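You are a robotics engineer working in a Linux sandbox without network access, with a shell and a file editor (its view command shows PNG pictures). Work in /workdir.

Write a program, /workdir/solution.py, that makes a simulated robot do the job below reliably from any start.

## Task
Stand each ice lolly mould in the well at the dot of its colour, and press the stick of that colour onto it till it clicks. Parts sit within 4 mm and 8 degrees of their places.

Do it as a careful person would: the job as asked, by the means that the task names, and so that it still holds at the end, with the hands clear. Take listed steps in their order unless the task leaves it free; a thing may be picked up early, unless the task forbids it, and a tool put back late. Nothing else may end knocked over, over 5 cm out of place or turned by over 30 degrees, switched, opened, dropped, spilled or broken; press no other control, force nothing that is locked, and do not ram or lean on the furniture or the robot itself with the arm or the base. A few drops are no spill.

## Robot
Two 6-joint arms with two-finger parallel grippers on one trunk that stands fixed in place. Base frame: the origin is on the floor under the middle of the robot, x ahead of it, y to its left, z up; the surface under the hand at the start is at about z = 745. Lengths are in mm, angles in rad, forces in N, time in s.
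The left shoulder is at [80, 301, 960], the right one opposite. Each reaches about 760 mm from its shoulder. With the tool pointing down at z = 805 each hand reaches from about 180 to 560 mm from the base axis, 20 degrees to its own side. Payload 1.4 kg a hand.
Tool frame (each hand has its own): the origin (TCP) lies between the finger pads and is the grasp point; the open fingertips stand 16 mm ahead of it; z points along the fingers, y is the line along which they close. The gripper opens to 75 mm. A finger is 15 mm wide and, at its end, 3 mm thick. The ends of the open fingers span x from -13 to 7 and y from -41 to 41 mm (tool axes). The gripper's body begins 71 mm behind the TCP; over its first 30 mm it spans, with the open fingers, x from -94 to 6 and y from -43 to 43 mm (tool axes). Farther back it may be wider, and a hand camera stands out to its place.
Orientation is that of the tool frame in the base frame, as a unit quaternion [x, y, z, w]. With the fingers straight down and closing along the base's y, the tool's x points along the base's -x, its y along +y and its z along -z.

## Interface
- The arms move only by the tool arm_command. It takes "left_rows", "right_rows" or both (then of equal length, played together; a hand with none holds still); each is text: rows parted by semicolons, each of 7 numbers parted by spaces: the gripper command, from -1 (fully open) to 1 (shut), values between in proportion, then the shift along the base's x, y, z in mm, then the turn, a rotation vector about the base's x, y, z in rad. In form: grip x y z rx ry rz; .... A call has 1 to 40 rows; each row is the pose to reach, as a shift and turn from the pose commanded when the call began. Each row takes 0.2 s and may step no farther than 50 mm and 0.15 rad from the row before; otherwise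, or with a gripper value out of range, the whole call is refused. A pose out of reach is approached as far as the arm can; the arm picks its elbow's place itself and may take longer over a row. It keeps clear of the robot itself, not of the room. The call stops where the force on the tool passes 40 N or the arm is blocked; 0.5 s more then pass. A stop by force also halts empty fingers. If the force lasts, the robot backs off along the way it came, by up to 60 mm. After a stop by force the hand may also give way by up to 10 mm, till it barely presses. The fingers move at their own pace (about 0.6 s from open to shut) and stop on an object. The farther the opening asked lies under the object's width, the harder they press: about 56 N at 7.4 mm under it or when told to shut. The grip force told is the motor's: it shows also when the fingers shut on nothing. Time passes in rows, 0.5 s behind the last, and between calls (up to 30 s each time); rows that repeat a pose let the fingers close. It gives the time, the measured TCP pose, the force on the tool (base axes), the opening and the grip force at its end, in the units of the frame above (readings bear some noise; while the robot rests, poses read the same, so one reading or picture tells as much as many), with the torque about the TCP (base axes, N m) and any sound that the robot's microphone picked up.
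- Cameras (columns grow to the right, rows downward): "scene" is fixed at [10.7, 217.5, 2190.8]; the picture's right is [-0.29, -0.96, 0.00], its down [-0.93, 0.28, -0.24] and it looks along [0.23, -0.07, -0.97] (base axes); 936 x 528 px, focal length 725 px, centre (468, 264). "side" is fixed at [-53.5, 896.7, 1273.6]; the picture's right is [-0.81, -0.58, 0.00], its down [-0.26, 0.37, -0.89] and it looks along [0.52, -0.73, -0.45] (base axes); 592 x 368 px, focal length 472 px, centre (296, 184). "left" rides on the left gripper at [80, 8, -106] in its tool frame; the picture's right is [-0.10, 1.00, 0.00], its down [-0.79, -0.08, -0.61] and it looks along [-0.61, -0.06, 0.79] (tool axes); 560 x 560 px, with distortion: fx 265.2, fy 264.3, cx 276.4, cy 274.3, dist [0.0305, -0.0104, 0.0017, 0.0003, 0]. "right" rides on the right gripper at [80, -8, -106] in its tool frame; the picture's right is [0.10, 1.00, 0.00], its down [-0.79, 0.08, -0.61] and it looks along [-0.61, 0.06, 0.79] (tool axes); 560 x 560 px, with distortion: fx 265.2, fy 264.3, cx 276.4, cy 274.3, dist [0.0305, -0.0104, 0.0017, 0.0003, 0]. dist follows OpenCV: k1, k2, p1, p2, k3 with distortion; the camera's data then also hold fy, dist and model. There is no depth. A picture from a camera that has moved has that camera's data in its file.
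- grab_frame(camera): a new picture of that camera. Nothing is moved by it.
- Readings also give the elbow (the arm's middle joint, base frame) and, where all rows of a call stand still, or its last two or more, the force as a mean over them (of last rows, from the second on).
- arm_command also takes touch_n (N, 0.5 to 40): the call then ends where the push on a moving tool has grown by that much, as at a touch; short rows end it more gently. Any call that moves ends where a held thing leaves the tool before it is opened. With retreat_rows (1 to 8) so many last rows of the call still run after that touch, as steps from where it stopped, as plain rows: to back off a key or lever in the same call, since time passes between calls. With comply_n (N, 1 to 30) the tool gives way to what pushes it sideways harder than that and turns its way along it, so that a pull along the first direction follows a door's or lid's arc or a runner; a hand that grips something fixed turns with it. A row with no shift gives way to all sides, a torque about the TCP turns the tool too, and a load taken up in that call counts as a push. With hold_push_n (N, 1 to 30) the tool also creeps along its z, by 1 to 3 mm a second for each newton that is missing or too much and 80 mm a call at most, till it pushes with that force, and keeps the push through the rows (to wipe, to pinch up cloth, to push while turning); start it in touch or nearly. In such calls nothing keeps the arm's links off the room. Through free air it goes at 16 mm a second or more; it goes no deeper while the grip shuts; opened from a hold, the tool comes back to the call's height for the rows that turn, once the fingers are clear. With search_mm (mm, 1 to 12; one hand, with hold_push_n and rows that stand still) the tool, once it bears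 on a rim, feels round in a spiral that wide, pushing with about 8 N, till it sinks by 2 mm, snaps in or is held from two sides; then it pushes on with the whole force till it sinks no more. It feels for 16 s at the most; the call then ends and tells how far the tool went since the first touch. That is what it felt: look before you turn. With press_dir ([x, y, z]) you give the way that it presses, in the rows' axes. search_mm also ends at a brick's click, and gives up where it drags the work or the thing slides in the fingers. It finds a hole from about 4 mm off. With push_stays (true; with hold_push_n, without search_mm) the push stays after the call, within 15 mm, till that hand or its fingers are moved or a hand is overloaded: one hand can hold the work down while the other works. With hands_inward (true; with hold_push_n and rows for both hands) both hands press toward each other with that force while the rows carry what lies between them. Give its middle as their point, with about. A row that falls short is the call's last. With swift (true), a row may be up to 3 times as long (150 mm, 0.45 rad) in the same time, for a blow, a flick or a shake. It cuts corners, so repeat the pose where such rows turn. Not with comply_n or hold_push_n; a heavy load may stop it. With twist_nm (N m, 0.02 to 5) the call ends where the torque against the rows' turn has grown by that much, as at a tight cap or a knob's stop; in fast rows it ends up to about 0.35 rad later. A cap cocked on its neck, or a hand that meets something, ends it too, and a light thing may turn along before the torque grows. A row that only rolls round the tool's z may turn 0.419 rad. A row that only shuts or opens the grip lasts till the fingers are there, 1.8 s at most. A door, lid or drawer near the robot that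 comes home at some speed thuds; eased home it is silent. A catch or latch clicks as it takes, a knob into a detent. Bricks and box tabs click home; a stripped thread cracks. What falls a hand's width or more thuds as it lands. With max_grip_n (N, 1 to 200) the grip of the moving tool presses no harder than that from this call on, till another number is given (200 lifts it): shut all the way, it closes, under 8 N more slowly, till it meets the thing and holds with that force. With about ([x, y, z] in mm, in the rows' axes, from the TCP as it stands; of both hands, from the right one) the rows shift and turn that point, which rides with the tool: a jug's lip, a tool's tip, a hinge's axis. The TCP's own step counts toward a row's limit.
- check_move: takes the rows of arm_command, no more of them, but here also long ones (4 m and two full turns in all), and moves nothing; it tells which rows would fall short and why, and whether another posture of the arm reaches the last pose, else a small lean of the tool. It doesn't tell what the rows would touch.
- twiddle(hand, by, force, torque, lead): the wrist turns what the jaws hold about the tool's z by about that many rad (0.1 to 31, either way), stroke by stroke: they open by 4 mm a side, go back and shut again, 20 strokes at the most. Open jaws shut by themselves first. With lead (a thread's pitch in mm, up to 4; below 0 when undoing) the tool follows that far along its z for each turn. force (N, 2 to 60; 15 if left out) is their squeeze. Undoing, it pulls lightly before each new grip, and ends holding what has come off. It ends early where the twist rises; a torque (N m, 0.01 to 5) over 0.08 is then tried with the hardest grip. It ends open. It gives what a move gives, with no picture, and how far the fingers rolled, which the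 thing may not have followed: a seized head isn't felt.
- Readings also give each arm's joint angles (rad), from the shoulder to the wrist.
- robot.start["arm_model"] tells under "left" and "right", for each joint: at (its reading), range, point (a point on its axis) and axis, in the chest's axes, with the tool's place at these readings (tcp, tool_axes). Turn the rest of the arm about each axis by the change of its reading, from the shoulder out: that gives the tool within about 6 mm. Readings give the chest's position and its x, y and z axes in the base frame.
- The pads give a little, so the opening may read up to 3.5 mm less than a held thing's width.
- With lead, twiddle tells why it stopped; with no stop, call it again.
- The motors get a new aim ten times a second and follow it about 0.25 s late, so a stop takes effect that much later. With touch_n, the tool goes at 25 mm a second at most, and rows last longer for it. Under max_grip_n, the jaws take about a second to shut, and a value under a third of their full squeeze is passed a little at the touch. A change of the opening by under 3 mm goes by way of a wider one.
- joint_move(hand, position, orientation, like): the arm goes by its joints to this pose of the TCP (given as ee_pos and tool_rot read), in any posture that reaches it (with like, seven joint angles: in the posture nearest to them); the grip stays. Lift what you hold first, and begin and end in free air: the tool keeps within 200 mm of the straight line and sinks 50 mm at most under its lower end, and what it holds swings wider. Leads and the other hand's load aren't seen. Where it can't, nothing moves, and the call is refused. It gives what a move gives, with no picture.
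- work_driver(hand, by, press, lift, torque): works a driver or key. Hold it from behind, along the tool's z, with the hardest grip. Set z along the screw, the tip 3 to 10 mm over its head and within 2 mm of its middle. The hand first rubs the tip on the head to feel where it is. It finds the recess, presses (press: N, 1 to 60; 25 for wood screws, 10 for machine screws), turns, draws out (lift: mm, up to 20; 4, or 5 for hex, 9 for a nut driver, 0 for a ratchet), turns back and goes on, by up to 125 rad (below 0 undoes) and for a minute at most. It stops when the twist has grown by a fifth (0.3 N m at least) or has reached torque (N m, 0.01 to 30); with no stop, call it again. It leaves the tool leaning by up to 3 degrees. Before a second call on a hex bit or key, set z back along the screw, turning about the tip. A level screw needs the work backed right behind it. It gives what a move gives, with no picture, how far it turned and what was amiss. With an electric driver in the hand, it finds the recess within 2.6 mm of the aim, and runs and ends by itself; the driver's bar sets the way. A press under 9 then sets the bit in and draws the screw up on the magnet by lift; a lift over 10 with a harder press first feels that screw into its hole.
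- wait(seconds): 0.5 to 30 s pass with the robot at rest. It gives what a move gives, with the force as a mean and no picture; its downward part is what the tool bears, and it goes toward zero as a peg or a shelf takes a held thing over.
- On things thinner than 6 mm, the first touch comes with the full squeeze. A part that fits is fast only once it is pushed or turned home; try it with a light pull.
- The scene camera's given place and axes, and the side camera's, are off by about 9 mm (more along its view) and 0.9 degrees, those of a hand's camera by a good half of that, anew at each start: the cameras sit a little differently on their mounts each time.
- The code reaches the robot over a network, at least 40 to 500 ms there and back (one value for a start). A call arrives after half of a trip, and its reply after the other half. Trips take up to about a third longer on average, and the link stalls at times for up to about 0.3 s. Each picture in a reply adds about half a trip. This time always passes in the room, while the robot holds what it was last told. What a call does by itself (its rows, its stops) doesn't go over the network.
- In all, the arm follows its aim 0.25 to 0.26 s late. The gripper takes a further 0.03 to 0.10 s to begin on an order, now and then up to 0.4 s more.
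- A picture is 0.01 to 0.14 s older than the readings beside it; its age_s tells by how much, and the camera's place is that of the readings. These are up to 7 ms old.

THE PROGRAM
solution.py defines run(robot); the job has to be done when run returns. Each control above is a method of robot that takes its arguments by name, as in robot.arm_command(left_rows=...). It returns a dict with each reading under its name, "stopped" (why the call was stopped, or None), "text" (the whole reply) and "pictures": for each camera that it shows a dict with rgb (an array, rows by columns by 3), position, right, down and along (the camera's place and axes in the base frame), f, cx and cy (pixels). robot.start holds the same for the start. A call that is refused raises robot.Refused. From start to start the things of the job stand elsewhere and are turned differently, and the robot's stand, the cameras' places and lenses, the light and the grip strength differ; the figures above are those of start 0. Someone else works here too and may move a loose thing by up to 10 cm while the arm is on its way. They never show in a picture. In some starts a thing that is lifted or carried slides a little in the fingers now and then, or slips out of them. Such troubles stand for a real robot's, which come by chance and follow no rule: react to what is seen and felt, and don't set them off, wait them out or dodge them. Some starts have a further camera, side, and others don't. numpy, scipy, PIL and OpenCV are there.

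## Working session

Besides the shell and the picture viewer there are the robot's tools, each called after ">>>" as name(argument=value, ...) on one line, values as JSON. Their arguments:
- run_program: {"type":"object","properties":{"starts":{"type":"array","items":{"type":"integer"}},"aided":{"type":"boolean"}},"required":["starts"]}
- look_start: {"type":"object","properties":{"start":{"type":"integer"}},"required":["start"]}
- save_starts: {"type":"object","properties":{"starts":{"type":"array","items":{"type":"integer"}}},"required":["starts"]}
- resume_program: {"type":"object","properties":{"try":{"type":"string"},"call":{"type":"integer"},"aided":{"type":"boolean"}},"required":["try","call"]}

Start 0 reads:
time_s: 0.0
left_ee_pos: [276.8, 317.6, 1007.1]
left_tool_rot: [0.005, 1.0, 0.0, 0.002]
left_ft_force: [-0.2, 0.0, -0.4]
left_torque: [0.04, 0.01, 0.03]
left_finger_gap: 75.0
left_grip_force: 0.1
left_joint angles: [-0.065, -0.04, 0.0, 1.756, 1.422, 1.571, -0.077]
left_elbow: [71.6, 302.0, 1224.2]
right_ee_pos: [309.2, -376.0, 963.7]
right_tool_rot: [0.0, 1.0, -0.004, -0.005]
right_ft_force: [-0.3, 0.5, -0.7]
right_torque: [0.01, 0.02, 0.01]
right_finger_gap: 75.2
right_grip_force: 0.2
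right_joint angles: [-0.248, 0.126, 0.0, 1.758, 1.265, 1.581, -0.25]
right_elbow: [112.8, -314.4, 1222.7]
chest position: [-0.2, 0.1, 960.0]
chest axes: [[1.0, 0.0004, 0.0], [-0.0004, 1.0, 0.0], [0.0, 0.0, 1.0]]
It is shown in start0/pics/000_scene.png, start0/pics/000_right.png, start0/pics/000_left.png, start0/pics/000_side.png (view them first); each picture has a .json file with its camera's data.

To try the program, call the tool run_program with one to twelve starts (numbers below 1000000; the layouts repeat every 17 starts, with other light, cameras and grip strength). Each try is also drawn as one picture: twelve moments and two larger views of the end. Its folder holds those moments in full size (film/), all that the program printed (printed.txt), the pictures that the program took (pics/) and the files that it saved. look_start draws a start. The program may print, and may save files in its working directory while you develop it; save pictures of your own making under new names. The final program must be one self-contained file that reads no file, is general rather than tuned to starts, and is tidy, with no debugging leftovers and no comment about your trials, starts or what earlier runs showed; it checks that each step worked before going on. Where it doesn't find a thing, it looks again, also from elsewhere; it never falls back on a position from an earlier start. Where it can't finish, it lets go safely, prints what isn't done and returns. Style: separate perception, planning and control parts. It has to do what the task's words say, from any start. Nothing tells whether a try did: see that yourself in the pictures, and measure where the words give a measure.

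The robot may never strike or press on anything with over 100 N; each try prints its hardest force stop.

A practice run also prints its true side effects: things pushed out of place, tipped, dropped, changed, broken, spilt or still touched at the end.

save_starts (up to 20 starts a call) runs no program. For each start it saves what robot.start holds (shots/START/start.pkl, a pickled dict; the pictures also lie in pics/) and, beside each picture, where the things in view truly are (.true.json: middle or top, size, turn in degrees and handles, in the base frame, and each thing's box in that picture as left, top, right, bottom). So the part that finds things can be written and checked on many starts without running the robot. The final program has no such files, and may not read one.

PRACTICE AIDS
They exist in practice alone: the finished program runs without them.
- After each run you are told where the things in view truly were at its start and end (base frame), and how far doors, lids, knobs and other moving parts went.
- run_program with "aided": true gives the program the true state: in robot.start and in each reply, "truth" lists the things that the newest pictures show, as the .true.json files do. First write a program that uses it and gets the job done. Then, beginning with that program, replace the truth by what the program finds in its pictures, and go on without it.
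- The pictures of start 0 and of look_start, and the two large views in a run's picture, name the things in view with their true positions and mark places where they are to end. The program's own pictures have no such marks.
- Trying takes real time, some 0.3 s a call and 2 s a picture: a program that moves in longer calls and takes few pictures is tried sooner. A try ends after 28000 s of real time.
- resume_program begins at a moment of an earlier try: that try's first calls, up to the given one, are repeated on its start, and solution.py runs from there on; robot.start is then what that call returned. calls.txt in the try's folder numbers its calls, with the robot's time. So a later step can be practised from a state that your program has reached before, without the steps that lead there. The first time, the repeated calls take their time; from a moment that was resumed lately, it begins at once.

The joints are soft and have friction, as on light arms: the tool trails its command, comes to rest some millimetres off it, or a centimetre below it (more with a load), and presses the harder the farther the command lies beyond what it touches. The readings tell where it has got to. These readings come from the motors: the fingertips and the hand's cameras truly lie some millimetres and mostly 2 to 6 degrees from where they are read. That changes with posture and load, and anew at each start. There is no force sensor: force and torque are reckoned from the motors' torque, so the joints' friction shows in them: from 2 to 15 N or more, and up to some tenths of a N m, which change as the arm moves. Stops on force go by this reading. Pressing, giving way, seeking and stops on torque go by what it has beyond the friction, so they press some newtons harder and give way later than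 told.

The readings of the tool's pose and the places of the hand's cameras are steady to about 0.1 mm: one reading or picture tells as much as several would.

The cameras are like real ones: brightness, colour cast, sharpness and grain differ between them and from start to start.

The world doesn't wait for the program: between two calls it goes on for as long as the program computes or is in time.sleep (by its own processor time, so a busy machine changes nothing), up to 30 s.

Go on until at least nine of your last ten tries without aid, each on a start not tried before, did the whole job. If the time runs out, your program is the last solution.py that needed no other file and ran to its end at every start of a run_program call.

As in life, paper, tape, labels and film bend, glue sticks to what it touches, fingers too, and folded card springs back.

```bash
cd /workdir; ls -laR . | head -60; nproc; free -g
```

```text
.:
total 16
drwxr-xr-x  4 agent agent 4096 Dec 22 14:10 .
drwxr-xr-x 22 root  root  4096 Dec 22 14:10 ..
drwxr-xr-x  2 agent agent 4096 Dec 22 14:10 pics
drwxr-xr-x  3 agent agent 4096 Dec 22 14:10 start0

./pics:
total 8
drwxr-xr-x 2 agent agent 4096 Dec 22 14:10 .
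drwxr-xr-x 4 agent agent 4096 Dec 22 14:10 ..

./start0:
total 12
drwxr-xr-x 3 agent agent 4096 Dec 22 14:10 .
drwxr-xr-x 4 agent agent 4096 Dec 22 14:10 ..
drwxr-xr-x 2 agent agent 4096 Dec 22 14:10 pics

./start0/pics:
total 1696
drwxr-xr-x 2 agent agent   4096 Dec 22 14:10 .
drwxr-xr-x 3 agent agent   4096 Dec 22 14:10 ..
-rw-r--r-- 1 agent agent    274 Jan  1  1970 000_left.json
-rw-r--r-- 1 agent agent 374766 Jan  1  1970 000_left.png
-rw-r--r-- 1 agent agent    272 Jan  1  1970 000_right.json
-rw-r--r-- 1 agent agent 357999 Jan  1  1970 000_right.png
-rw-r--r-- 1 agent agent    196 Jan  1  1970 000_scene.json
-rw-r--r-- 1 agent agent 655833 Jan  1  1970 000_scene.png
-rw-r--r-- 1 agent agent    196 Jan  1  1970 000_side.json
-rw-r--r-- 1 agent agent 312786 Jan  1  1970 000_side.png
2
               total        used        free      shared  buff/cache   available
Mem:               3           0           3           0           0           3
Swap:              0           0           0
```

View /workdir/start0/pics/000_scene.png

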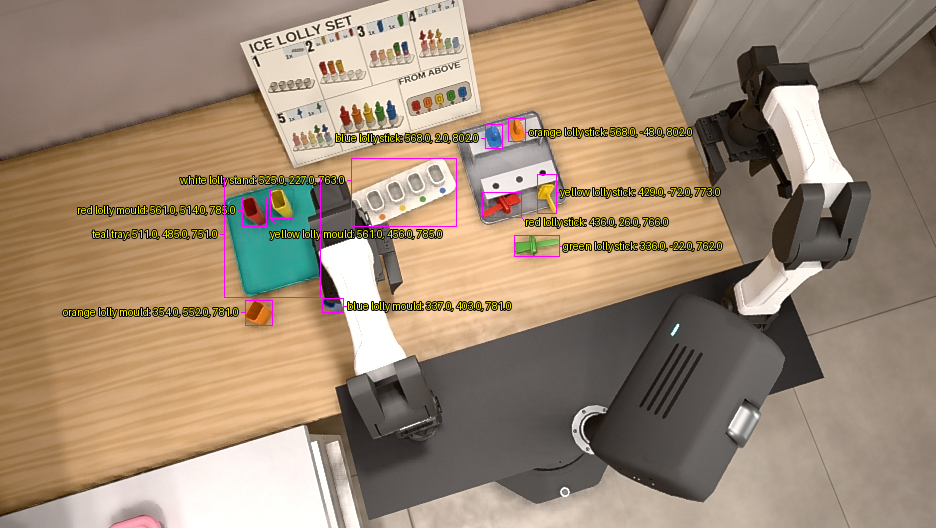

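View /workdir/start0/pics/000_right.png

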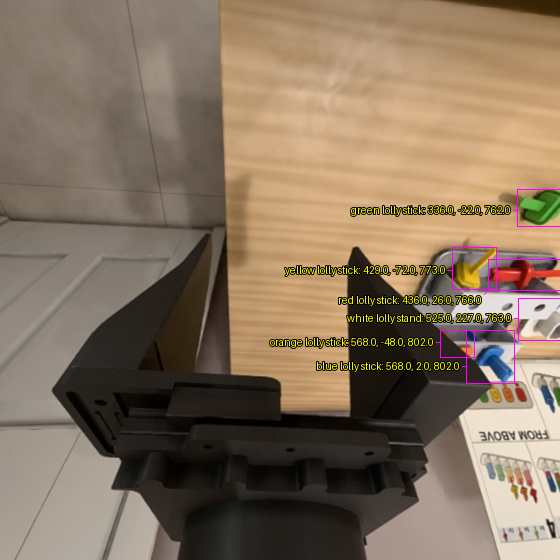

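View /workdir/start0/pics/000_left.png

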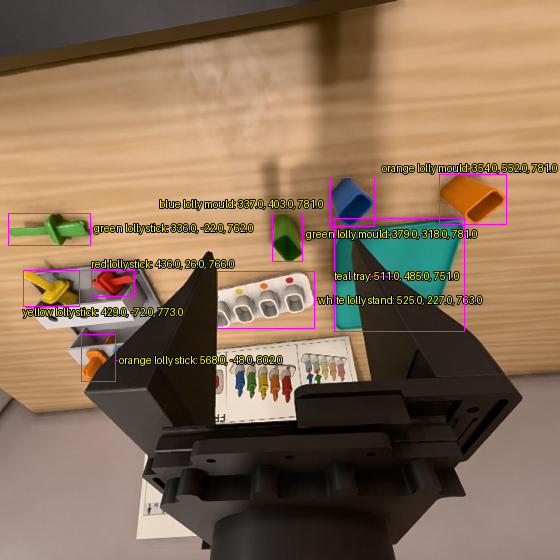

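View /workdir/start0/pics/000_side.png

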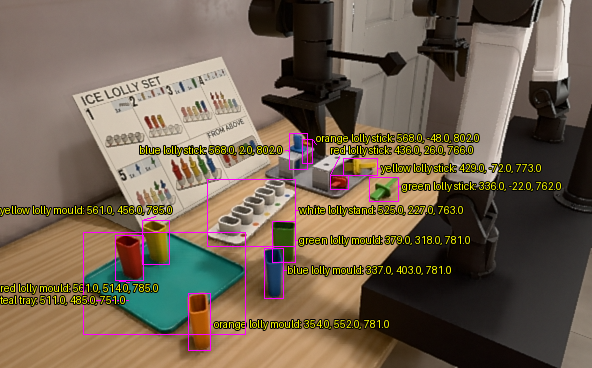

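>>> save_starts(starts=[0,1,2,3,4,5,6,7,8,9,10,11,12,13,14,15,16])

```text
shots/0: start.pkl, pics/000_scene.true.json, pics/000_right.true.json, pics/000_left.true.json, pics/000_side.true.json
shots/1: start.pkl, pics/000_scene.true.json, pics/000_right.true.json, pics/000_left.true.json, pics/000_side.true.json
shots/2: start.pkl, pics/000_scene.true.json, pics/000_right.true.json, pics/000_left.true.json, pics/000_side.true.json
shots/3: start.pkl, pics/000_scene.true.json, pics/000_right.true.json, pics/000_left.true.json, pics/000_side.true.json
shots/4: start.pkl, pics/000_scene.true.json, pics/000_right.true.json, pics/000_left.true.json, pics/000_side.true.json
shots/5: start.pkl, pics/000_scene.true.json, pics/000_right.true.json, pics/000_left.true.json, pics/000_side.true.json
shots/6: start.pkl, pics/000_scene.true.json, pics/000_right.true.json, pics/000_left.true.json, pics/000_side.true.json
shots/7: start.pkl, pics/000_scene.true.json, pics/000_right.true.json, pics/000_left.true.json, pics/000_side.true.json
shots/8: start.pkl, pics/000_scene.true.json, pics/000_right.true.json, pics/000_left.true.json, pics/000_side.true.json
shots/9: start.pkl, pics/000_scene.true.json, pics/000_right.true.json, pics/000_left.true.json, pics/000_side.true.json
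shots/10: start.pkl, pics/000_scene.true.json, pics/000_right.true.json, pics/000_left.true.json, pics/000_side.true.json
shots/11: start.pkl, pics/000_scene.true.json, pics/000_right.true.json, pics/000_left.true.json, pics/000_side.true.json
shots/12: start.pkl, pics/000_scene.true.json, pics/000_right.true.json, pics/000_left.true.json, pics/000_side.true.json
shots/13: start.pkl, pics/000_scene.true.json, pics/000_right.true.json, pics/000_left.true.json, pics/000_side.true.json
shots/14: start.pkl, pics/000_scene.true.json, pics/000_right.true.json, pics/000_left.true.json, pics/000_side.true.json
shots/15: start.pkl, pics/000_scene.true.json, pics/000_right.true.json, pics/000_left.true.json, pics/000_side.true.json
shots/16: start.pkl, pics/000_scene.true.json, pics/000_right.true.json, pics/000_left.true.json, pics/000_side.true.json
```

```bash
cd /workdir; cat start0/pics/*.json; python3 -c "import numpy,scipy,cv2,PIL,sys;print(sys.version,numpy.__version__,scipy.__version__,cv2.__version__)"; pip list 2>/dev/null
```

```text
{"position": [197.1, 325.6, 1112.4], "right": [0.1071, 0.9942, 0.0012], "down": [0.7847, -0.0852, 0.614], "along": [0.6106, -0.0649, -0.7893], "f": 265.2, "cx": 276.4, "cy": 274.3, "fy": 264.3, "dist": [0.0305, -0.0104, 0.0017, 0.0003, 0], "model": "radial", "age_s": 0.017}{"position": [231.4, -383.9, 1070.7], "right": [-0.099, 0.995, -0.006], "down": [0.7933, 0.0826, 0.6032], "along": [0.6007, 0.055, -0.7975], "f": 265.2, "cx": 276.4, "cy": 274.3, "fy": 264.3, "dist": [0.0305, -0.0104, 0.0017, 0.0003, 0], "model": "radial", "age_s": 0.049}{"position": [10.7, 217.5, 2190.8], "right": [-0.2877, -0.9577, 0.0], "down": [-0.9293, 0.2792, -0.2418], "along": [0.2316, -0.0696, -0.9703], "f": 725.3, "cx": 468.0, "cy": 264.0, "age_s": 0.042}{"position":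 [-53.5, 896.7, 1273.6], "right": [-0.815, -0.5794, 0.0], "down": [-0.2628, 0.3697, -0.8912], "along": [0.5164, -0.7264, -0.4536], "f": 471.7, "cx": 296.0, "cy": 184.0, "age_s": 0.043}3.13.15 (main, Aug  5 2026, 12:25:43) [GCC 15.3.0] 2.3.5 1.16.1 4.12.0
```

```bash
cd /workdir; ls -R shots/0 shots/1; cat shots/0/pics/000_scene.true.json; echo; python3 -c "
import pickle
d=pickle.load(open('shots/0/start.pkl','rb'))
for k,v in d.items():
    if k=='pictures':
        for c,p in v.items(): print(c,{a:(b if a!='rgb' else b.shape) for a,b in p.items()})
    else: print(k,':',v)
"
```

```text
shots/0:
pics
start.pkl

shots/0/pics:
000_left.json
000_left.png
000_left.true.json
000_right.json
000_right.png
000_right.true.json
000_scene.json
000_scene.png
000_scene.true.json
000_side.json
000_side.png
000_side.true.json

shots/1:
pics
start.pkl

shots/1/pics:
000_left.json
000_left.png
000_left.true.json
000_right.json
000_right.png
000_right.true.json
000_scene.json
000_scene.png
000_scene.true.json
000_side.json
000_side.png
000_side.true.json
{"time_s": 0.0, "things": [{"name": "white lolly stand", "centre": [525.0, 227.0, 763.0], "size": [248.0, 84.0, 36.0], "yaw": -82.0, "tilt": 0, "foot_top_z": [745.0, 781.0], "box": [351, 158, 456, 226]}, {"name": "red lolly mould", "centre": [561.0, 514.0, 785.0], "size": [27.0, 41.0, 72.0], "yaw": -86.0, "tilt": 0, "foot_top_z": [749.0, 821.0], "box": [242, 197, 266, 226]}, {"name": "orange lolly mould", "centre": [354.0, 552.0, 781.0], "size": [27.0, 41.0, 72.0], "yaw": -132.0, "tilt": 0, "foot_top_z": [745.0, 817.0], "box": [245, 300, 272, 325]}, {"name": "yellow lolly mould", "centre": [561.0, 456.0, 785.0], "size": [27.0, 41.0, 72.0], "yaw": -88.0, "tilt": 0, "foot_top_z": [749.0, 821.0], "box": [270, 189, 293, 218]}, {"name": "green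 lolly mould", "centre": [379.0, 318.0, 781.0], "size": [27.0, 41.0, 72.0], "yaw": -61.0, "tilt": 0, "foot_top_z": [745.0, 817.0]}, {"name": "blue lolly mould", "centre": [337.0, 403.0, 781.0], "size": [27.0, 41.0, 72.0], "yaw": 46.0, "tilt": 0, "foot_top_z": [745.0, 817.0], "box": [322, 298, 343, 312]}, {"name": "red lolly stick", "centre": [436.0, 26.0, 766.0], "size": [29.0, 43.0, 91.0], "yaw": -74.0, "tilt": 106, "foot_top_z": [739.0, 792.0], "box": [482, 192, 521, 217]}, {"name": "orange lolly stick", "centre": [568.0, -48.0, 802.0], "size": [29.0, 43.0, 91.0], "yaw": -90.0, "tilt": 0, "foot_top_z": [757.0, 848.0], "box": [508, 118, 525, 141]}, {"name": "yellow lolly stick", "centre": [429.0, -72.0, 773.0], "size": [29.0, 43.0, 91.0], "yaw": 84.0, "tilt": 109, "foot_top_z": [735.0, 812.0], "box": [537, 174, 556, 213]}, {"name": "green lolly stick", "centre": [336.0, -22.0, 762.0], "size": [29.0, 43.0, 91.0], "yaw": 79.0, "tilt": 106, "foot_top_z": [735.0, 789.0], "box": [514, 235, 559, 256]}, {"name": "blue lolly stick", "centre": [568.0, 2.0, 802.0], "size": [29.0, 43.0, 91.0], "yaw": -90.0, "tilt": 0, "foot_top_z": [757.0, 848.0], "box": [485, 124, 502, 148]}, {"name": "teal tray", "centre": [511.0, 485.0, 751.0], "size": [190.0, 220.0, 12.0], "yaw": -90.0, "tilt": 0, "foot_top_z": [745.0, 757.0], "box": [224, 177, 320, 297]}]}
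stopped : None
text : time_s: 0.0
left_ee_pos: [276.8, 317.6, 1007.1]
left_tool_rot: [0.005, 1.0, 0.0, 0.002]
left_ft_force: [-0.2, 0.0, -0.4]
left_torque: [0.04, 0.01, 0.03]
left_finger_gap: 75.0
left_grip_force: 0.1
left_joint angles: [-0.065, -0.04, 0.0, 1.756, 1.422, 1.571, -0.077]
left_elbow: [71.6, 302.0, 1224.2]
right_ee_pos: [309.2, -376.0, 963.7]
right_tool_rot: [0.0, 1.0, -0.004, -0.005]
right_ft_force: [-0.3, 0.5, -0.7]
right_torque: [0.01, 0.02, 0.01]
right_finger_gap: 75.2
right_grip_force: 0.2
right_joint angles: [-0.248, 0.126, 0.0, 1.758, 1.265, 1.581, -0.25]
right_elbow: [112.8, -314.4, 1222.7]
chest position: [-0.2, 0.1, 960.0]
chest axes: [[1.0, 0.0004, 0.0], [-0.0004, 1.0, 0.0], [0.0, 0.0, 1.0]]
time_s : 0.0
left_ee_pos : [276.8, 317.6, 1007.1]
left_tool_rot : [0.005, 1.0, 0.0, 0.002]
left_ft_force : [-0.2, 0.0, -0.4]
left_torque : [0.04, 0.01, 0.03]
left_finger_gap : 75.0
left_grip_force : 0.1
left_joint angles : [-0.065, -0.04, 0.0, 1.756, 1.422, 1.571, -0.077]
left_elbow : [71.6, 302.0, 1224.2]
right_ee_pos : [309.2, -376.0, 963.7]
right_tool_rot : [0.0, 1.0, -0.004, -0.005]
right_ft_force : [-0.3, 0.5, -0.7]
right_torque : [0.01, 0.02, 0.01]
right_finger_gap : 75.2
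right_grip_force : 0.2
right_joint angles : [-0.248, 0.126, 0.0, 1.758, 1.265, 1.581, -0.25]
right_elbow : [112.8, -314.4, 1222.7]
chest position : [-0.2, 0.1, 960.0]
chest axes : [[1.0, 0.0004, 0.0], [-0.0004, 1.0, 0.0], [0.0, 0.0, 1.0]]
scene {'position': array([  10.7,  217.5, 2190.8]), 'right': array([-0.2877, -0.9577,  0.    ]), 'down': array([-0.9293,  0.2792, -0.2418]), 'along': array([ 0.2316, -0.0696, -0.9703]), 'f': 725.3, 'cx': 468.0, 'cy': 264.0, 'age_s': 0.042, 'rgb': (528, 936, 3)}
right {'position': array([ 231.4, -383.9, 1070.7]), 'right': array([-0.099,  0.995, -0.006]), 'down': array([0.7933, 0.0826, 0.6032]), 'along': array([ 0.6007,  0.055 , -0.7975]), 'f': 265.2, 'cx': 276.4, 'cy': 274.3, 'fy': 264.3, 'dist': array([ 0.0305, -0.0104,  0.0017,  0.0003,  0.    ]), 'model': 'radial', 'age_s': 0.049, 'rgb': (560, 560, 3)}
left {'position': array([ 197.1,  325.6, 1112.4]), 'right': array([0.1071, 0.9942, 0.0012]), 'down': array([ 0.7847, -0.0852,  0.614 ]), 'along': array([ 0.6106, -0.0649, -0.7893]), 'f': 265.2, 'cx': 276.4, 'cy': 274.3, 'fy': 264.3, 'dist': array([ 0.0305, -0.0104,  0.0017,  0.0003,  0.    ]), 'model': 'radial', 'age_s': 0.017, 'rgb': (560, 560, 3)}
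side {'position': array([ -53.5,  896.7, 1273.6]), 'right': array([-0.815 , -0.5794,  0.    ]), 'down': array([-0.2628,  0.3697, -0.8912]), 'along': array([ 0.5164, -0.7264, -0.4536]), 'f': 471.7, 'cx': 296.0, 'cy': 184.0, 'age_s': 0.043, 'rgb': (368, 592, 3)}
arm_model : {'left': {'at': [-0.06528, -0.03979, 0.0, 1.75598, 1.42227, 1.57097, -0.07627], 'range': [[-2.58309, 3.01942], [-1.53589, 2.05949], [0.0, 0.0], [0.03491, 3.05433], [-1.53589, 1.53589], [0.03491, 3.10669], [-2.05949, 2.05949]], 'point': [[60.0, 300.0, -40.9], [80.0, 301.3, 0.0], [80.0, 301.3, 0.0], [69.5, 300.6, 263.8], [320.1, 317.0, 287.7], [359.7, 319.6, 213.8], [320.4, 317.0, 178.4]], 'axis': [[0.0, 0.0, -1.0], [-0.0653, 0.9979, 0.0], [0.0, 0.0, 0.0], [-0.0653, 0.9979, 0.0], [-0.0653, 0.9979, 0.0], [0.9979, 0.0653, 0.0031], [-0.0031, -0.0003, 1.0]], 'slides': [False, False, False, False, False, False, False], 'tcp': [276.8, 317.6, 47.2], 'tool_axes': [[-0.9999, 0.011, -0.0031], [0.011, 0.9999, 0.0004], [0.0031, 0.0003, -1.0]]}, 'right': {'at': [-0.24871, 0.12566, 0.0, 1.75772, 1.26606, 1.58074, -0.24888], 'range': [[-2.58309, 3.01942], [-1.53589, 2.05949], [0.0, 0.0], [0.03491, 3.05433], [-1.53589, 1.53589], [0.03491, 3.10669], [-2.05949, 2.05949]], 'point': [[60.0, -300.0, -40.9], [79.4, -304.9, 0.0], [79.4, -304.9, 0.0], [111.4, -313.0, 261.9], [355.3, -374.9, 243.7], [393.0, -384.6, 169.4], [354.4, -375.1, 134.4]], 'axis': [[0.0, 0.0, 1.0], [0.2461, 0.9692, 0.0], [0.0, 0.0, 0.0], [0.2461, 0.9692, 0.0], [0.2461, 0.9692, 0.0], [-0.9692, 0.2461, 0.0078], [-0.01, -0.0077, -0.9999]], 'slides': [False, False, False, False, False, False, False], 'tcp': [309.1, -376.1, 3.8], 'tool_axes': [[-1.0, -0.0002, 0.01], [-0.0003, 1.0, -0.0077], [-0.01, -0.0077, -0.9999]]}}
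```

```bash
cd /workdir; cat > dump.py <<'E'
import json,glob,pickle,sys
for s in range(17):
    T={}
    for f in glob.glob(f'shots/{s}/pics/*.true.json'):
        for t in json.load(open(f))['things']: T[t['name']]=t
    d=pickle.load(open(f'shots/{s}/start.pkl','rb'))
    print('==',s,'L',d['left_ee_pos'],'R',d['right_ee_pos'],'chest',d['chest position'],list(d['pictures']), d['pictures']['scene']['position'])
    for n,t in sorted(T.items(),key=lambda x:x[0].split()[-1]):
        print('   ',n,t['centre'],t['size'],t['yaw'],t['tilt'],t['foot_top_z'],{k:v for k,v in t.items() if k not in('name','centre','size','yaw','tilt','foot_top_z','box')} or '')
E
python3 dump.py
```

```text
== 0 L [276.8, 317.6, 1007.1] R [309.2, -376.0, 963.7] chest [-0.2, 0.1, 960.0] ['scene', 'right', 'left', 'side'] [  10.7  217.5 2190.8]
    red lolly mould [561.0, 514.0, 785.0] [27.0, 41.0, 72.0] -86.0 0 [749.0, 821.0] 
    orange lolly mould [354.0, 552.0, 781.0] [27.0, 41.0, 72.0] -132.0 0 [745.0, 817.0] 
    yellow lolly mould [561.0, 456.0, 785.0] [27.0, 41.0, 72.0] -88.0 0 [749.0, 821.0] 
    green lolly mould [379.0, 318.0, 781.0] [27.0, 41.0, 72.0] -61.0 0 [745.0, 817.0] 
    blue lolly mould [337.0, 403.0, 781.0] [27.0, 41.0, 72.0] 46.0 0 [745.0, 817.0] 
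    white lolly stand [525.0, 227.0, 763.0] [248.0, 84.0, 36.0] -82.0 0 [745.0, 781.0] 
    red lolly stick [436.0, 26.0, 766.0] [29.0, 43.0, 91.0] -74.0 106 [739.0, 792.0] 
    orange lolly stick [568.0, -48.0, 802.0] [29.0, 43.0, 91.0] -90.0 0 [757.0, 848.0] 
    yellow lolly stick [429.0, -72.0, 773.0] [29.0, 43.0, 91.0] 84.0 109 [735.0, 812.0] 
    green lolly stick [336.0, -22.0, 762.0] [29.0, 43.0, 91.0] 79.0 106 [735.0, 789.0] 
    blue lolly stick [568.0, 2.0, 802.0] [29.0, 43.0, 91.0] -90.0 0 [757.0, 848.0] 
    teal tray [511.0, 485.0, 751.0] [190.0, 220.0, 12.0] -90.0 0 [745.0, 757.0] 
== 1 L [300.0, 300.1, 1028.3] R [308.9, -374.9, 964.0] chest [0.1, 0.1, 960.0] ['scene', 'right', 'left', 'side'] [ 173.1  229.  1902.1]
    red lolly mould [537.0, 520.0, 785.0] [27.0, 41.0, 72.0] 178.0 0 [749.0, 821.0] 
    orange lolly mould [432.0, 657.0, 781.0] [27.0, 41.0, 72.0] 13.0 0 [745.0, 817.0] 
    yellow lolly mould [577.0, 429.0, 785.0] [27.0, 41.0, 72.0] 79.0 0 [749.0, 821.0] 
    green lolly mould [435.0, 431.0, 785.0] [27.0, 41.0, 72.0] -136.0 0 [749.0, 821.0] 
    blue lolly mould [364.0, 524.0, 781.0] [27.0, 41.0, 72.0] -33.0 0 [745.0, 817.0] 
    white lolly stand [513.0, 223.0, 763.0] [248.0, 84.0, 36.0] -50.0 0 [745.0, 781.0] 
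    red lolly stick [420.0, -50.0, 764.0] [29.0, 43.0, 91.0] 1.0 93 [747.0, 781.0] 
    orange lolly stick [588.0, -83.0, 766.0] [29.0, 43.0, 91.0] -61.0 106 [739.0, 792.0] 
    yellow lolly stick [587.0, -149.0, 762.0] [29.0, 43.0, 91.0] 176.0 106 [735.0, 789.0] 
    green lolly stick [420.0, 36.0, 766.0] [29.0, 43.0, 91.0] 124.0 106 [739.0, 792.0] 
    blue lolly stick [561.0, 0.0, 802.0] [29.0, 43.0, 91.0] -90.0 0 [757.0, 848.0] 
    teal tray [516.0, 468.0, 751.0] [190.0, 220.0, 12.0] -89.0 0 [745.0, 757.0] 
    grey tray [511.0, -25.0, 775.0] [190.0, 220.0, 60.0] -90.0 0 [745.0, 805.0] 
== 2 L [276.8, 439.8, 993.5] R [300.5, -146.0, 987.8] chest [-0.2, 0.2, 960.1] ['scene', 'right', 'left', 'side'] [   3.6   90.1 2242.7]
    red lolly mould [551.0, 282.0, 785.0] [27.0, 41.0, 72.0] 80.0 0 [749.0, 821.0] 
    orange lolly mould [529.0, 422.0, 781.0] [27.0, 41.0, 72.0] 79.0 0 [745.0, 817.0] 
    yellow lolly mould [561.0, 206.0, 785.0] [27.0, 41.0, 72.0] -88.0 0 [749.0, 821.0] 
    green lolly mould [344.0, 154.0, 781.0] [27.0, 41.0, 72.0] -27.0 0 [745.0, 817.0] 
    blue lolly mould [492.0, 291.0, 785.0] [27.0, 41.0, 72.0] 93.0 0 [749.0, 821.0] 
    white lolly stand [500.0, -12.0, 763.0] [248.0, 84.0, 36.0] -115.0 0 [745.0, 781.0] 
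    red lolly stick [326.0, -312.0, 757.0] [29.0, 43.0, 91.0] 180.0 76 [732.0, 782.0] 
    orange lolly stick [610.0, -542.0, 762.0] [29.0, 43.0, 91.0] 96.0 106 [735.0, 789.0] 
    yellow lolly stick [505.0, -345.0, 771.0] [29.0, 43.0, 91.0] -138.0 94 [746.0, 796.0] 
    green lolly stick [363.0, -292.0, 762.0] [29.0, 43.0, 91.0] 104.0 103 [738.0, 786.0] 
    blue lolly stick [561.0, -250.0, 802.0] [29.0, 43.0, 91.0] -90.0 0 [757.0, 848.0] 
    grey tray [511.0, -275.0, 775.0] [190.0, 220.0, 60.0] -90.0 0 [745.0, 805.0] 
    teal tray [511.0, 235.0, 751.0] [190.0, 220.0, 12.0] -90.0 0 [745.0, 757.0] 
== 3 L [336.0, 262.9, 988.8] R [304.3, -383.4, 962.7] chest [0.0, 0.0, 959.9] ['scene', 'right', 'left', 'side'] [ 428.9  432.5 1816.1]
    ice lolly leaflet [744.0, 180.0, 878.0] [420.0, 193.0, 265.0] -90.0 0 [745.0, 1010.0] 
    red lolly mould [574.0, 509.0, 785.0] [27.0, 41.0, 72.0] 177.0 0 [749.0, 821.0] 
    orange lolly mould [334.0, 498.0, 781.0] [27.0, 41.0, 72.0] -107.0 0 [745.0, 817.0] 
    yellow lolly mould [565.0, 452.0, 785.0] [27.0, 41.0, 72.0] 169.0 0 [749.0, 821.0] 
    green lolly mould [436.0, 372.0, 785.0] [27.0, 41.0, 72.0] 55.0 0 [749.0, 821.0] 
    blue lolly mould [481.0, 441.0, 785.0] [27.0, 41.0, 72.0] -97.0 0 [749.0, 821.0] 
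    white lolly stand [486.0, 231.0, 763.0] [248.0, 84.0, 36.0] 177.0 0 [745.0, 781.0] 
    red lolly stick [459.0, -84.0, 802.0] [29.0, 43.0, 91.0] -95.0 0 [757.0, 848.0] 
    orange lolly stick [602.0, -92.0, 766.0] [29.0, 43.0, 91.0] 40.0 106 [739.0, 792.0] 
    yellow lolly stick [412.0, -110.0, 766.0] [29.0, 43.0, 91.0] -172.0 106 [739.0, 792.0] 
    green lolly stick [575.0, 119.0, 762.0] [29.0, 43.0, 91.0] 34.0 106 [735.0, 788.0] 
    blue lolly stick [555.0, 23.0, 762.0] [29.0, 43.0, 91.0] -160.0 106 [735.0, 789.0] 
    teal tray [511.0, 435.0, 751.0] [190.0, 220.0, 12.0] -90.0 0 [745.0, 757.0] 
    grey tray [508.0, -88.0, 775.0] [190.0, 220.0, 60.0] -94.0 0 [745.0, 805.0] 
== 4 L [252.6, 476.1, 964.7] R [273.7, -447.8, 1012.5] chest [0.0, -0.1, 960.1] ['scene', 'right', 'left', 'side'] [ 306.4  116.2 1897.4]
    red lolly mould [561.0, 364.0, 785.0] [27.0, 41.0, 72.0] -86.0 0 [749.0, 821.0] 
    orange lolly mould [426.0, 449.0, 781.0] [27.0, 41.0, 72.0] -9.0 0 [745.0, 817.0] 
    yellow lolly mould [545.0, 259.0, 785.0] [27.0, 41.0, 72.0] -85.0 0 [749.0, 821.0] 
    green lolly mould [464.0, 228.0, 781.0] [27.0, 41.0, 72.0] 91.0 0 [745.0, 817.0] 
    blue lolly mould [357.0, 342.0, 781.0] [27.0, 41.0, 72.0] 91.0 0 [745.0, 817.0] 
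    white lolly stand [487.0, 71.0, 763.0] [248.0, 84.0, 36.0] 97.0 0 [745.0, 781.0] 
    red lolly stick [461.0, -175.0, 802.0] [29.0, 43.0, 91.0] -90.0 0 [757.0, 848.0] 
    orange lolly stick [789.0, -245.0, 762.0] [29.0, 43.0, 91.0] -19.0 106 [735.0, 788.0] 
    yellow lolly stick [333.0, -374.0, 762.0] [29.0, 43.0, 91.0] -140.0 106 [735.0, 788.0] 
    green lolly stick [420.0, -98.0, 768.0] [29.0, 43.0, 91.0] -155.0 100 [741.0, 795.0] 
    blue lolly stick [561.0, -150.0, 802.0] [29.0, 43.0, 91.0] -90.0 0 [757.0, 848.0] 
    teal tray [511.0, 335.0, 751.0] [190.0, 220.0, 12.0] -90.0 0 [745.0, 757.0] 
    grey tray [511.0, -175.0, 775.0] [190.0, 220.0, 60.0] -90.0 0 [745.0, 805.0] 
== 5 L [207.7, 513.6, 1018.7] R [299.4, -399.7, 1001.1] chest [0.1, -0.1, 959.8] ['scene', 'right', 'left', 'side'] [ 139.5   44.7 1853.6]
    red lolly mould [586.0, 479.0, 785.0] [27.0, 41.0, 72.0] 175.0 0 [749.0, 821.0] 
    orange lolly mould [417.0, 521.0, 785.0] [27.0, 41.0, 72.0] 99.0 0 [749.0, 821.0] 
    yellow lolly mould [559.0, 406.0, 785.0] [27.0, 41.0, 72.0] 76.0 0 [749.0, 821.0] 
    green lolly mould [375.0, 360.0, 781.0] [27.0, 41.0, 72.0] -170.0 0 [745.0, 817.0] 
    blue lolly mould [476.0, 393.0, 785.0] [27.0, 41.0, 72.0] -132.0 0 [749.0, 821.0] 
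    white lolly stand [516.0, 180.0, 763.0] [248.0, 84.0, 36.0] -90.0 0 [745.0, 781.0] 
    red lolly stick [461.0, -75.0, 802.0] [29.0, 43.0, 91.0] -90.0 0 [757.0, 848.0] 
    orange lolly stick [526.0, -352.0, 762.0] [29.0, 43.0, 91.0] -91.0 106 [735.0, 788.0] 
    yellow lolly stick [490.0, -142.0, 802.0] [29.0, 43.0, 91.0] -176.0 8 [754.0, 849.0] 
    green lolly stick [493.0, -6.0, 766.0] [29.0, 43.0, 91.0] 94.0 106 [739.0, 792.0] 
    blue lolly stick [610.0, -26.0, 766.0] [29.0, 43.0, 91.0] 180.0 76 [741.0, 791.0] 
    teal tray [493.0, 446.0, 751.0] [190.0, 220.0, 12.0] -86.0 0 [745.0, 757.0] 
== 6 L [180.1, 527.9, 964.7] R [309.8, -370.6, 963.8] chest [-0.1, -0.1, 959.9] ['scene', 'right', 'left', 'side'] [ 104.7  238.7 1887.9]
    red lolly mould [553.0, 552.0, 785.0] [27.0, 41.0, 72.0] -76.0 0 [749.0, 821.0] 
    orange lolly mould [472.0, 694.0, 781.0] [27.0, 41.0, 72.0] -151.0 0 [745.0, 817.0] 
    yellow lolly mould [540.0, 412.0, 785.0] [27.0, 41.0, 72.0] 21.0 0 [749.0, 821.0] 
    green lolly mould [441.0, 427.0, 785.0] [27.0, 41.0, 72.0] -45.0 0 [749.0, 821.0] 
    blue lolly mould [461.0, 485.0, 785.0] [27.0, 41.0, 72.0] -93.0 0 [749.0, 821.0] 
    white lolly stand [506.0, 244.0, 763.0] [248.0, 84.0, 36.0] -44.0 0 [745.0, 781.0] 
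    red lolly stick [423.0, -27.0, 766.0] [29.0, 43.0, 91.0] -140.0 106 [739.0, 792.0] 
    orange lolly stick [560.0, -110.0, 802.0] [29.0, 43.0, 91.0] 24.0 5 [754.0, 849.0] 
    yellow lolly stick [491.0, -106.0, 770.0] [29.0, 43.0, 91.0] -118.0 108 [735.0, 806.0] 
    green lolly stick [427.0, 52.0, 764.0] [29.0, 43.0, 91.0] 40.0 91 [748.0, 779.0] 
    blue lolly stick [589.0, 19.0, 766.0] [29.0, 43.0, 91.0] 30.0 106 [739.0, 792.0] 
    teal tray [511.0, 485.0, 751.0] [190.0, 220.0, 12.0] -90.0 0 [745.0, 757.0] 
    grey tray [511.0, -25.0, 775.0] [190.0, 220.0, 60.0] -90.0 0 [745.0, 805.0] 
== 7 L [170.1, 534.0, 963.5] R [312.4, -360.1, 963.9] chest [0.0, 0.1, 960.1] ['scene', 'right', 'left', 'side'] [ 367.6  182.6 1886.7]
    red lolly mould [562.0, 581.0, 785.0] [27.0, 41.0, 72.0] -126.0 0 [749.0, 821.0] 
    orange lolly mould [487.0, 586.0, 785.0] [27.0, 41.0, 72.0] -166.0 0 [749.0, 821.0] 
    yellow lolly mould [561.0, 506.0, 785.0] [27.0, 41.0, 72.0] -88.0 0 [749.0, 821.0] 
    green lolly mould [461.0, 478.0, 785.0] [27.0, 41.0, 72.0] -81.0 0 [749.0, 821.0] 
    blue lolly mould [360.0, 608.0, 781.0] [27.0, 41.0, 72.0] -164.0 0 [745.0, 817.0] 
    white lolly stand [484.0, 257.0, 763.0] [248.0, 84.0, 36.0] -35.0 0 [745.0, 781.0] 
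    red lolly stick [372.0, 86.0, 762.0] [29.0, 43.0, 91.0] -85.0 106 [735.0, 788.0] 
    orange lolly stick [718.0, -156.0, 762.0] [29.0, 43.0, 91.0] -70.0 106 [735.0, 789.0] 
    yellow lolly stick [508.0, -99.0, 758.0] [29.0, 43.0, 91.0] -105.0 79 [735.0, 781.0] 
    green lolly stick [426.0, 83.0, 764.0] [29.0, 43.0, 91.0] -86.0 91 [748.0, 779.0] 
    blue lolly stick [601.0, 105.0, 769.0] [29.0, 43.0, 91.0] 107.0 101 [739.0, 799.0] 
    teal tray [511.0, 535.0, 751.0] [190.0, 220.0, 12.0] -90.0 0 [745.0, 757.0] 
== 8 L [224.6, 502.8, 966.3] R [292.0, -415.8, 964.2] chest [-0.0, 0.1, 959.8] ['scene', 'right', 'left', 'side'] [ 243.3  155.1 1845.1]
    red lolly mould [649.0, 409.0, 785.0] [27.0, 41.0, 72.0] -84.0 0 [749.0, 821.0] 
    orange lolly mould [511.0, 493.0, 785.0] [27.0, 41.0, 72.0] -97.0 0 [749.0, 821.0] 
    yellow lolly mould [574.0, 372.0, 785.0] [27.0, 41.0, 72.0] 134.0 0 [749.0, 821.0] 
    green lolly mould [471.0, 288.0, 781.0] [27.0, 41.0, 72.0] 3.0 0 [745.0, 817.0] 
    blue lolly mould [472.0, 414.0, 785.0] [27.0, 41.0, 72.0] 55.0 0 [749.0, 821.0] 
    white lolly stand [558.0, 174.0, 763.0] [248.0, 84.0, 36.0] -93.0 0 [745.0, 781.0] 
    red lolly stick [363.0, -162.0, 762.0] [29.0, 43.0, 91.0] 160.0 106 [735.0, 789.0] 
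    orange lolly stick [645.0, -153.0, 764.0] [29.0, 43.0, 91.0] -148.0 91 [748.0, 779.0] 
    yellow lolly stick [403.0, -281.0, 762.0] [29.0, 43.0, 91.0] 31.0 106 [735.0, 789.0] 
    green lolly stick [467.0, -15.0, 768.0] [29.0, 43.0, 91.0] 155.0 107 [737.0, 799.0] 
    blue lolly stick [638.0, -60.0, 766.0] [29.0, 43.0, 91.0] -42.0 106 [739.0, 792.0] 
    teal tray [561.0, 435.0, 751.0] [190.0, 220.0, 12.0] -90.0 0 [745.0, 757.0] 
== 9 L [275.5, 189.4, 1018.9] R [299.6, -400.1, 962.9] chest [-0.3, -0.1, 960.0] ['scene', 'right', 'left', 'side'] [  26.2  310.  2163.9]
    red lolly mould [731.0, 484.0, 781.0] [27.0, 41.0, 72.0] 175.0 0 [745.0, 817.0] 
    orange lolly mould [432.0, 510.0, 785.0] [27.0, 41.0, 72.0] -1.0 0 [749.0, 821.0] 
    yellow lolly mould [534.0, 405.0, 785.0] [27.0, 41.0, 72.0] 125.0 0 [749.0, 821.0] 
    green lolly mould [444.0, 382.0, 785.0] [27.0, 41.0, 72.0] 91.0 0 [749.0, 821.0] 
    blue lolly mould [412.0, 437.0, 785.0] [27.0, 41.0, 72.0] -87.0 0 [749.0, 821.0] 
    white lolly stand [501.0, 185.0, 763.0] [248.0, 84.0, 36.0] -95.0 0 [745.0, 781.0] 
    red lolly stick [461.0, -75.0, 802.0] [29.0, 43.0, 91.0] -90.0 0 [757.0, 848.0] 
    orange lolly stick [601.0, -178.0, 762.0] [29.0, 43.0, 91.0] 63.0 106 [735.0, 789.0] 
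    yellow lolly stick [239.0, -67.0, 762.0] [29.0, 43.0, 91.0] 151.0 106 [735.0, 789.0] 
    green lolly stick [497.0, 9.0, 772.0] [29.0, 43.0, 91.0] 117.0 108 [735.0, 808.0] 
    blue lolly stick [604.0, -89.0, 766.0] [29.0, 43.0, 91.0] 1.0 106 [739.0, 792.0] 
    teal tray [462.0, 441.0, 751.0] [190.0, 220.0, 12.0] -84.0 0 [745.0, 757.0] 
    grey tray [511.0, -75.0, 775.0] [190.0, 220.0, 60.0] -90.0 0 [745.0, 805.0] 
== 10 L [310.2, 281.8, 1030.4] R [297.8, -406.5, 964.2] chest [0.1, -0.2, 959.9] ['scene', 'right', 'left', 'side'] [ 551.1  129.9 1880.1]
    red lolly mould [568.0, 434.0, 785.0] [27.0, 41.0, 72.0] -86.0 0 [749.0, 821.0] 
    orange lolly mould [507.0, 579.0, 781.0] [27.0, 41.0, 72.0] -91.0 0 [745.0, 817.0] 
    yellow lolly mould [610.0, 382.0, 785.0] [27.0, 41.0, 72.0] -104.0 0 [749.0, 821.0] 
    green lolly mould [505.0, 321.0, 785.0] [27.0, 41.0, 72.0] -143.0 0 [749.0, 821.0] 
    blue lolly mould [370.0, 478.0, 781.0] [27.0, 41.0, 72.0] -13.0 0 [745.0, 817.0] 
    white lolly stand [516.0, 130.0, 763.0] [248.0, 84.0, 36.0] -90.0 0 [745.0, 781.0] 
    red lolly stick [430.0, -131.0, 766.0] [29.0, 43.0, 91.0] -136.0 106 [739.0, 792.0] 
    orange lolly stick [561.0, -150.0, 802.0] [29.0, 43.0, 91.0] -90.0 0 [757.0, 848.0] 
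    yellow lolly stick [324.0, -287.0, 762.0] [29.0, 43.0, 91.0] -115.0 106 [735.0, 789.0] 
    green lolly stick [371.0, -48.0, 762.0] [29.0, 43.0, 91.0] -74.0 106 [735.0, 788.0] 
    blue lolly stick [559.0, -42.0, 802.0] [29.0, 43.0, 91.0] 127.0 4 [755.0, 849.0] 
    teal tray [521.0, 373.0, 751.0] [190.0, 220.0, 12.0] -89.0 0 [745.0, 757.0] 
    grey tray [511.0, -125.0, 775.0] [190.0, 220.0, 60.0] -90.0 0 [745.0, 805.0] 
== 11 L [174.0, 536.2, 1003.4] R [312.9, -362.5, 962.1] chest [0.1, 0.1, 960.1] ['scene', 'right', 'left', 'side'] [ 473.5  123.4 1906.9]
    red lolly mould [586.0, 505.0, 785.0] [27.0, 41.0, 72.0] -89.0 0 [749.0, 821.0] 
    orange lolly mould [359.0, 599.0, 781.0] [27.0, 41.0, 72.0] 30.0 0 [745.0, 817.0] 
    yellow lolly mould [568.0, 428.0, 785.0] [27.0, 41.0, 72.0] -87.0 0 [749.0, 821.0] 
    green lolly mould [353.0, 463.0, 781.0] [27.0, 41.0, 72.0] -46.0 0 [745.0, 817.0] 
    blue lolly mould [423.0, 524.0, 785.0] [27.0, 41.0, 72.0] -92.0 0 [749.0, 821.0] 
    white lolly stand [505.0, 238.0, 763.0] [248.0, 84.0, 36.0] -91.0 0 [745.0, 781.0] 
    red lolly stick [500.0, -40.0, 766.0] [29.0, 43.0, 91.0] -70.0 106 [739.0, 792.0] 
    orange lolly stick [562.0, -114.0, 803.0] [29.0, 43.0, 91.0] -152.0 3 [756.0, 849.0] 
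    yellow lolly stick [317.0, 37.0, 762.0] [29.0, 43.0, 91.0] -117.0 106 [735.0, 789.0] 
    green lolly stick [262.0, 137.0, 762.0] [29.0, 43.0, 91.0] 145.0 106 [735.0, 789.0] 
    blue lolly stick [529.0, 59.0, 769.0] [29.0, 43.0, 91.0] -90.0 117 [736.0, 802.0] 
    teal tray [511.0, 485.0, 751.0] [190.0, 220.0, 12.0] -90.0 0 [745.0, 757.0] 
    grey tray [511.0, -25.0, 775.0] [190.0, 220.0, 60.0] -90.0 0 [745.0, 805.0] 
== 12 L [209.6, 515.3, 963.8] R [300.1, -399.0, 962.5] chest [-0.1, -0.0, 960.0] ['scene', 'right', 'left', 'side'] [ -64.    -7.9 2146.6]
    red lolly mould [709.0, 517.0, 781.0] [27.0, 41.0, 72.0] -17.0 0 [745.0, 817.0] 
    orange lolly mould [436.0, 503.0, 785.0] [27.0, 41.0, 72.0] -16.0 0 [749.0, 821.0] 
    yellow lolly mould [545.0, 396.0, 785.0] [27.0, 41.0, 72.0] -22.0 0 [749.0, 821.0] 
    green lolly mould [476.0, 391.0, 785.0] [27.0, 41.0, 72.0] 27.0 0 [749.0, 821.0] 
    blue lolly mould [432.0, 439.0, 785.0] [27.0, 41.0, 72.0] -78.0 0 [749.0, 821.0] 
    white lolly stand [520.0, 175.0, 763.0] [248.0, 84.0, 36.0] -90.0 0 [745.0, 781.0] 
    red lolly stick [484.0, -17.0, 770.0] [29.0, 43.0, 91.0] 111.0 108 [735.0, 805.0] 
    orange lolly stick [560.0, -121.0, 802.0] [29.0, 43.0, 91.0] -88.0 0 [757.0, 848.0] 
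    yellow lolly stick [496.0, -110.0, 766.0] [29.0, 43.0, 91.0] 121.0 106 [739.0, 792.0] 
    green lolly stick [361.0, 233.0, 763.0] [29.0, 43.0, 91.0] 165.0 73 [729.0, 797.0] 
    blue lolly stick [558.0, -71.0, 802.0] [29.0, 43.0, 91.0] -88.0 0 [757.0, 848.0] 
    teal tray [481.0, 452.0, 751.0] [190.0, 220.0, 12.0] -75.0 0 [745.0, 757.0] 
    grey tray [509.0, -98.0, 775.0] [190.0, 220.0, 60.0] -88.0 0 [745.0, 805.0] 
== 13 L [217.6, 505.1, 1024.1] R [296.8, -409.7, 963.7] chest [-0.1, -0.1, 959.9] ['scene', 'right', 'left', 'side'] [ 119.1  245.2 1813.5]
    red lolly mould [489.0, 392.0, 785.0] [27.0, 41.0, 72.0] -112.0 0 [749.0, 821.0] 
    orange lolly mould [463.0, 501.0, 785.0] [27.0, 41.0, 72.0] -53.0 0 [749.0, 821.0] 
    yellow lolly mould [588.0, 298.0, 781.0] [27.0, 41.0, 72.0] -64.0 0 [745.0, 817.0] 
    green lolly mould [471.0, 282.0, 781.0] [27.0, 41.0, 72.0] -102.0 0 [745.0, 817.0] 
    blue lolly mould [452.0, 448.0, 785.0] [27.0, 41.0, 72.0] -96.0 0 [749.0, 821.0] 
    white lolly stand [486.0, 138.0, 763.0] [248.0, 84.0, 36.0] -152.0 0 [745.0, 781.0] 
    red lolly stick [461.0, -75.0, 802.0] [29.0, 43.0, 91.0] -90.0 0 [757.0, 848.0] 
    orange lolly stick [561.0, -100.0, 802.0] [29.0, 43.0, 91.0] -90.0 0 [757.0, 848.0] 
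    yellow lolly stick [409.0, -86.0, 766.0] [29.0, 43.0, 91.0] -166.0 106 [739.0, 792.0] 
    green lolly stick [426.0, -18.0, 766.0] [29.0, 43.0, 91.0] 107.0 106 [739.0, 792.0] 
    blue lolly stick [518.0, -39.0, 766.0] [29.0, 43.0, 91.0] -14.0 106 [739.0, 792.0] 
    teal tray [502.0, 445.0, 751.0] [190.0, 220.0, 12.0] -93.0 0 [745.0, 757.0] 
    grey tray [511.0, -75.0, 775.0] [190.0, 220.0, 60.0] -90.0 0 [745.0, 805.0] 
== 14 L [201.9, 515.4, 964.4] R [301.5, -394.4, 991.8] chest [0.1, -0.1, 959.9] ['scene', 'right', 'left', 'side'] [ 101.1  205.3 1801.6]
    red lolly mould [547.0, 523.0, 785.0] [27.0, 41.0, 72.0] 131.0 0 [749.0, 821.0] 
    orange lolly mould [470.0, 508.0, 785.0] [27.0, 41.0, 72.0] -135.0 0 [749.0, 821.0] 
    yellow lolly mould [596.0, 444.0, 785.0] [27.0, 41.0, 72.0] 4.0 0 [749.0, 821.0] 
    green lolly mould [396.0, 339.0, 781.0] [27.0, 41.0, 72.0] 156.0 0 [745.0, 817.0] 
    blue lolly mould [457.0, 420.0, 785.0] [27.0, 41.0, 72.0] 117.0 0 [749.0, 821.0] 
    white lolly stand [531.0, 239.0, 763.0] [248.0, 84.0, 36.0] -75.0 0 [745.0, 781.0] 
    red lolly stick [461.0, -25.0, 802.0] [29.0, 43.0, 91.0] -90.0 0 [757.0, 848.0] 
    orange lolly stick [527.0, -87.0, 766.0] [29.0, 43.0, 91.0] 26.0 106 [739.0, 792.0] 
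    yellow lolly stick [407.0, -282.0, 762.0] [29.0, 43.0, 91.0] 61.0 106 [735.0, 789.0] 
    green lolly stick [391.0, 35.0, 762.0] [29.0, 43.0, 91.0] 4.0 106 [735.0, 789.0] 
    blue lolly stick [632.0, -48.0, 762.0] [29.0, 43.0, 91.0] 165.0 106 [735.0, 789.0] 
    teal tray [511.0, 485.0, 751.0] [190.0, 220.0, 12.0] -90.0 0 [745.0, 757.0] 
== 15 L [202.1, 517.2, 965.2] R [300.7, -392.4, 964.9] chest [0.3, 0.2, 960.0] ['scene', 'right', 'left', 'side'] [ 193.3  136.8 1881.3]
    red lolly mould [552.0, 508.0, 785.0] [27.0, 41.0, 72.0] -145.0 0 [749.0, 821.0] 
    orange lolly mould [306.0, 480.0, 781.0] [27.0, 41.0, 72.0] -89.0 0 [745.0, 817.0] 
    yellow lolly mould [561.0, 406.0, 785.0] [27.0, 41.0, 72.0] -88.0 0 [749.0, 821.0] 
    green lolly mould [477.0, 424.0, 785.0] [27.0, 41.0, 72.0] -172.0 0 [749.0, 821.0] 
    blue lolly mould [477.0, 592.0, 781.0] [27.0, 41.0, 72.0] 69.0 0 [745.0, 817.0] 
    white lolly stand [515.0, 185.0, 763.0] [248.0, 84.0, 36.0] -82.0 0 [745.0, 781.0] 
    red lolly stick [461.0, -75.0, 802.0] [29.0, 43.0, 91.0] -90.0 0 [757.0, 848.0] 
    orange lolly stick [786.0, -64.0, 762.0] [29.0, 43.0, 91.0] 3.0 106 [735.0, 789.0] 
    yellow lolly stick [434.0, -153.0, 802.0] [29.0, 43.0, 91.0] 58.0 5 [754.0, 849.0] 
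    green lolly stick [480.0, 136.0, 779.0] [29.0, 43.0, 91.0] -30.0 126 [733.0, 825.0] 
    blue lolly stick [532.0, -17.0, 766.0] [29.0, 43.0, 91.0] -7.0 106 [739.0, 792.0] 
    teal tray [511.0, 435.0, 751.0] [190.0, 220.0, 12.0] -90.0 0 [745.0, 757.0] 
    grey tray [511.0, -75.0, 775.0] [190.0, 220.0, 60.0] -90.0 0 [745.0, 805.0] 
== 16 L [188.4, 525.1, 963.8] R [306.8, -379.2, 960.5] chest [-0.0, -0.0, 960.0] ['scene', 'right', 'left', 'side'] [ 151.2   40.1 1876.4]
    red lolly mould [561.0, 514.0, 785.0] [27.0, 41.0, 72.0] -86.0 0 [749.0, 821.0] 
    orange lolly mould [514.0, 652.0, 781.0] [27.0, 41.0, 72.0] 141.0 0 [745.0, 817.0] 
    yellow lolly mould [544.0, 452.0, 785.0] [27.0, 41.0, 72.0] 113.0 0 [749.0, 821.0] 
    green lolly mould [373.0, 291.0, 781.0] [27.0, 41.0, 72.0] -71.0 0 [745.0, 817.0] 
    blue lolly mould [339.0, 491.0, 781.0] [27.0, 41.0, 72.0] 13.0 0 [745.0, 817.0] 
    white lolly stand [518.0, 236.0, 763.0] [248.0, 84.0, 36.0] -90.0 0 [745.0, 781.0] 
    red lolly stick [435.0, -36.0, 764.0] [29.0, 43.0, 91.0] -46.0 91 [748.0, 779.0] 
    orange lolly stick [592.0, -77.0, 764.0] [29.0, 43.0, 91.0] 133.0 91 [748.0, 779.0] 
    yellow lolly stick [421.0, -116.0, 767.0] [29.0, 43.0, 91.0] -92.0 107 [738.0, 796.0] 
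    green lolly stick [503.0, 169.0, 800.0] [29.0, 43.0, 91.0] 158.0 157 [748.0, 852.0] 
    blue lolly stick [604.0, 31.0, 764.0] [29.0, 43.0, 91.0] -154.0 91 [748.0, 779.0] 
    teal tray [511.0, 485.0, 751.0] [190.0, 220.0, 12.0] -90.0 0 [745.0, 757.0] 
```

```bash
cd /workdir; mkdir -p v; python3 -c "
from PIL import Image
for k in range(5):
    ims=[Image.open(f'shots/{s}/pics/000_scene.png') for s in range(k*4,min(17,k*4+4))]
    W=Image.new('RGB',(936*2,528*2))
    for i,m in enumerate(ims): W.paste(m,((i%2)*936,(i//2)*528)); print(m.size)
    W.save(f'v/scenes{k}.png')
"
```

```text
(936, 528)
(936, 528)
(936, 528)
(936, 528)
(936, 528)
(936, 528)
(936, 528)
(936, 528)
(936, 528)
(936, 528)
(936, 528)
(936, 528)
(936, 528)
(936, 528)
(936, 528)
(936, 528)
(936, 528)
```

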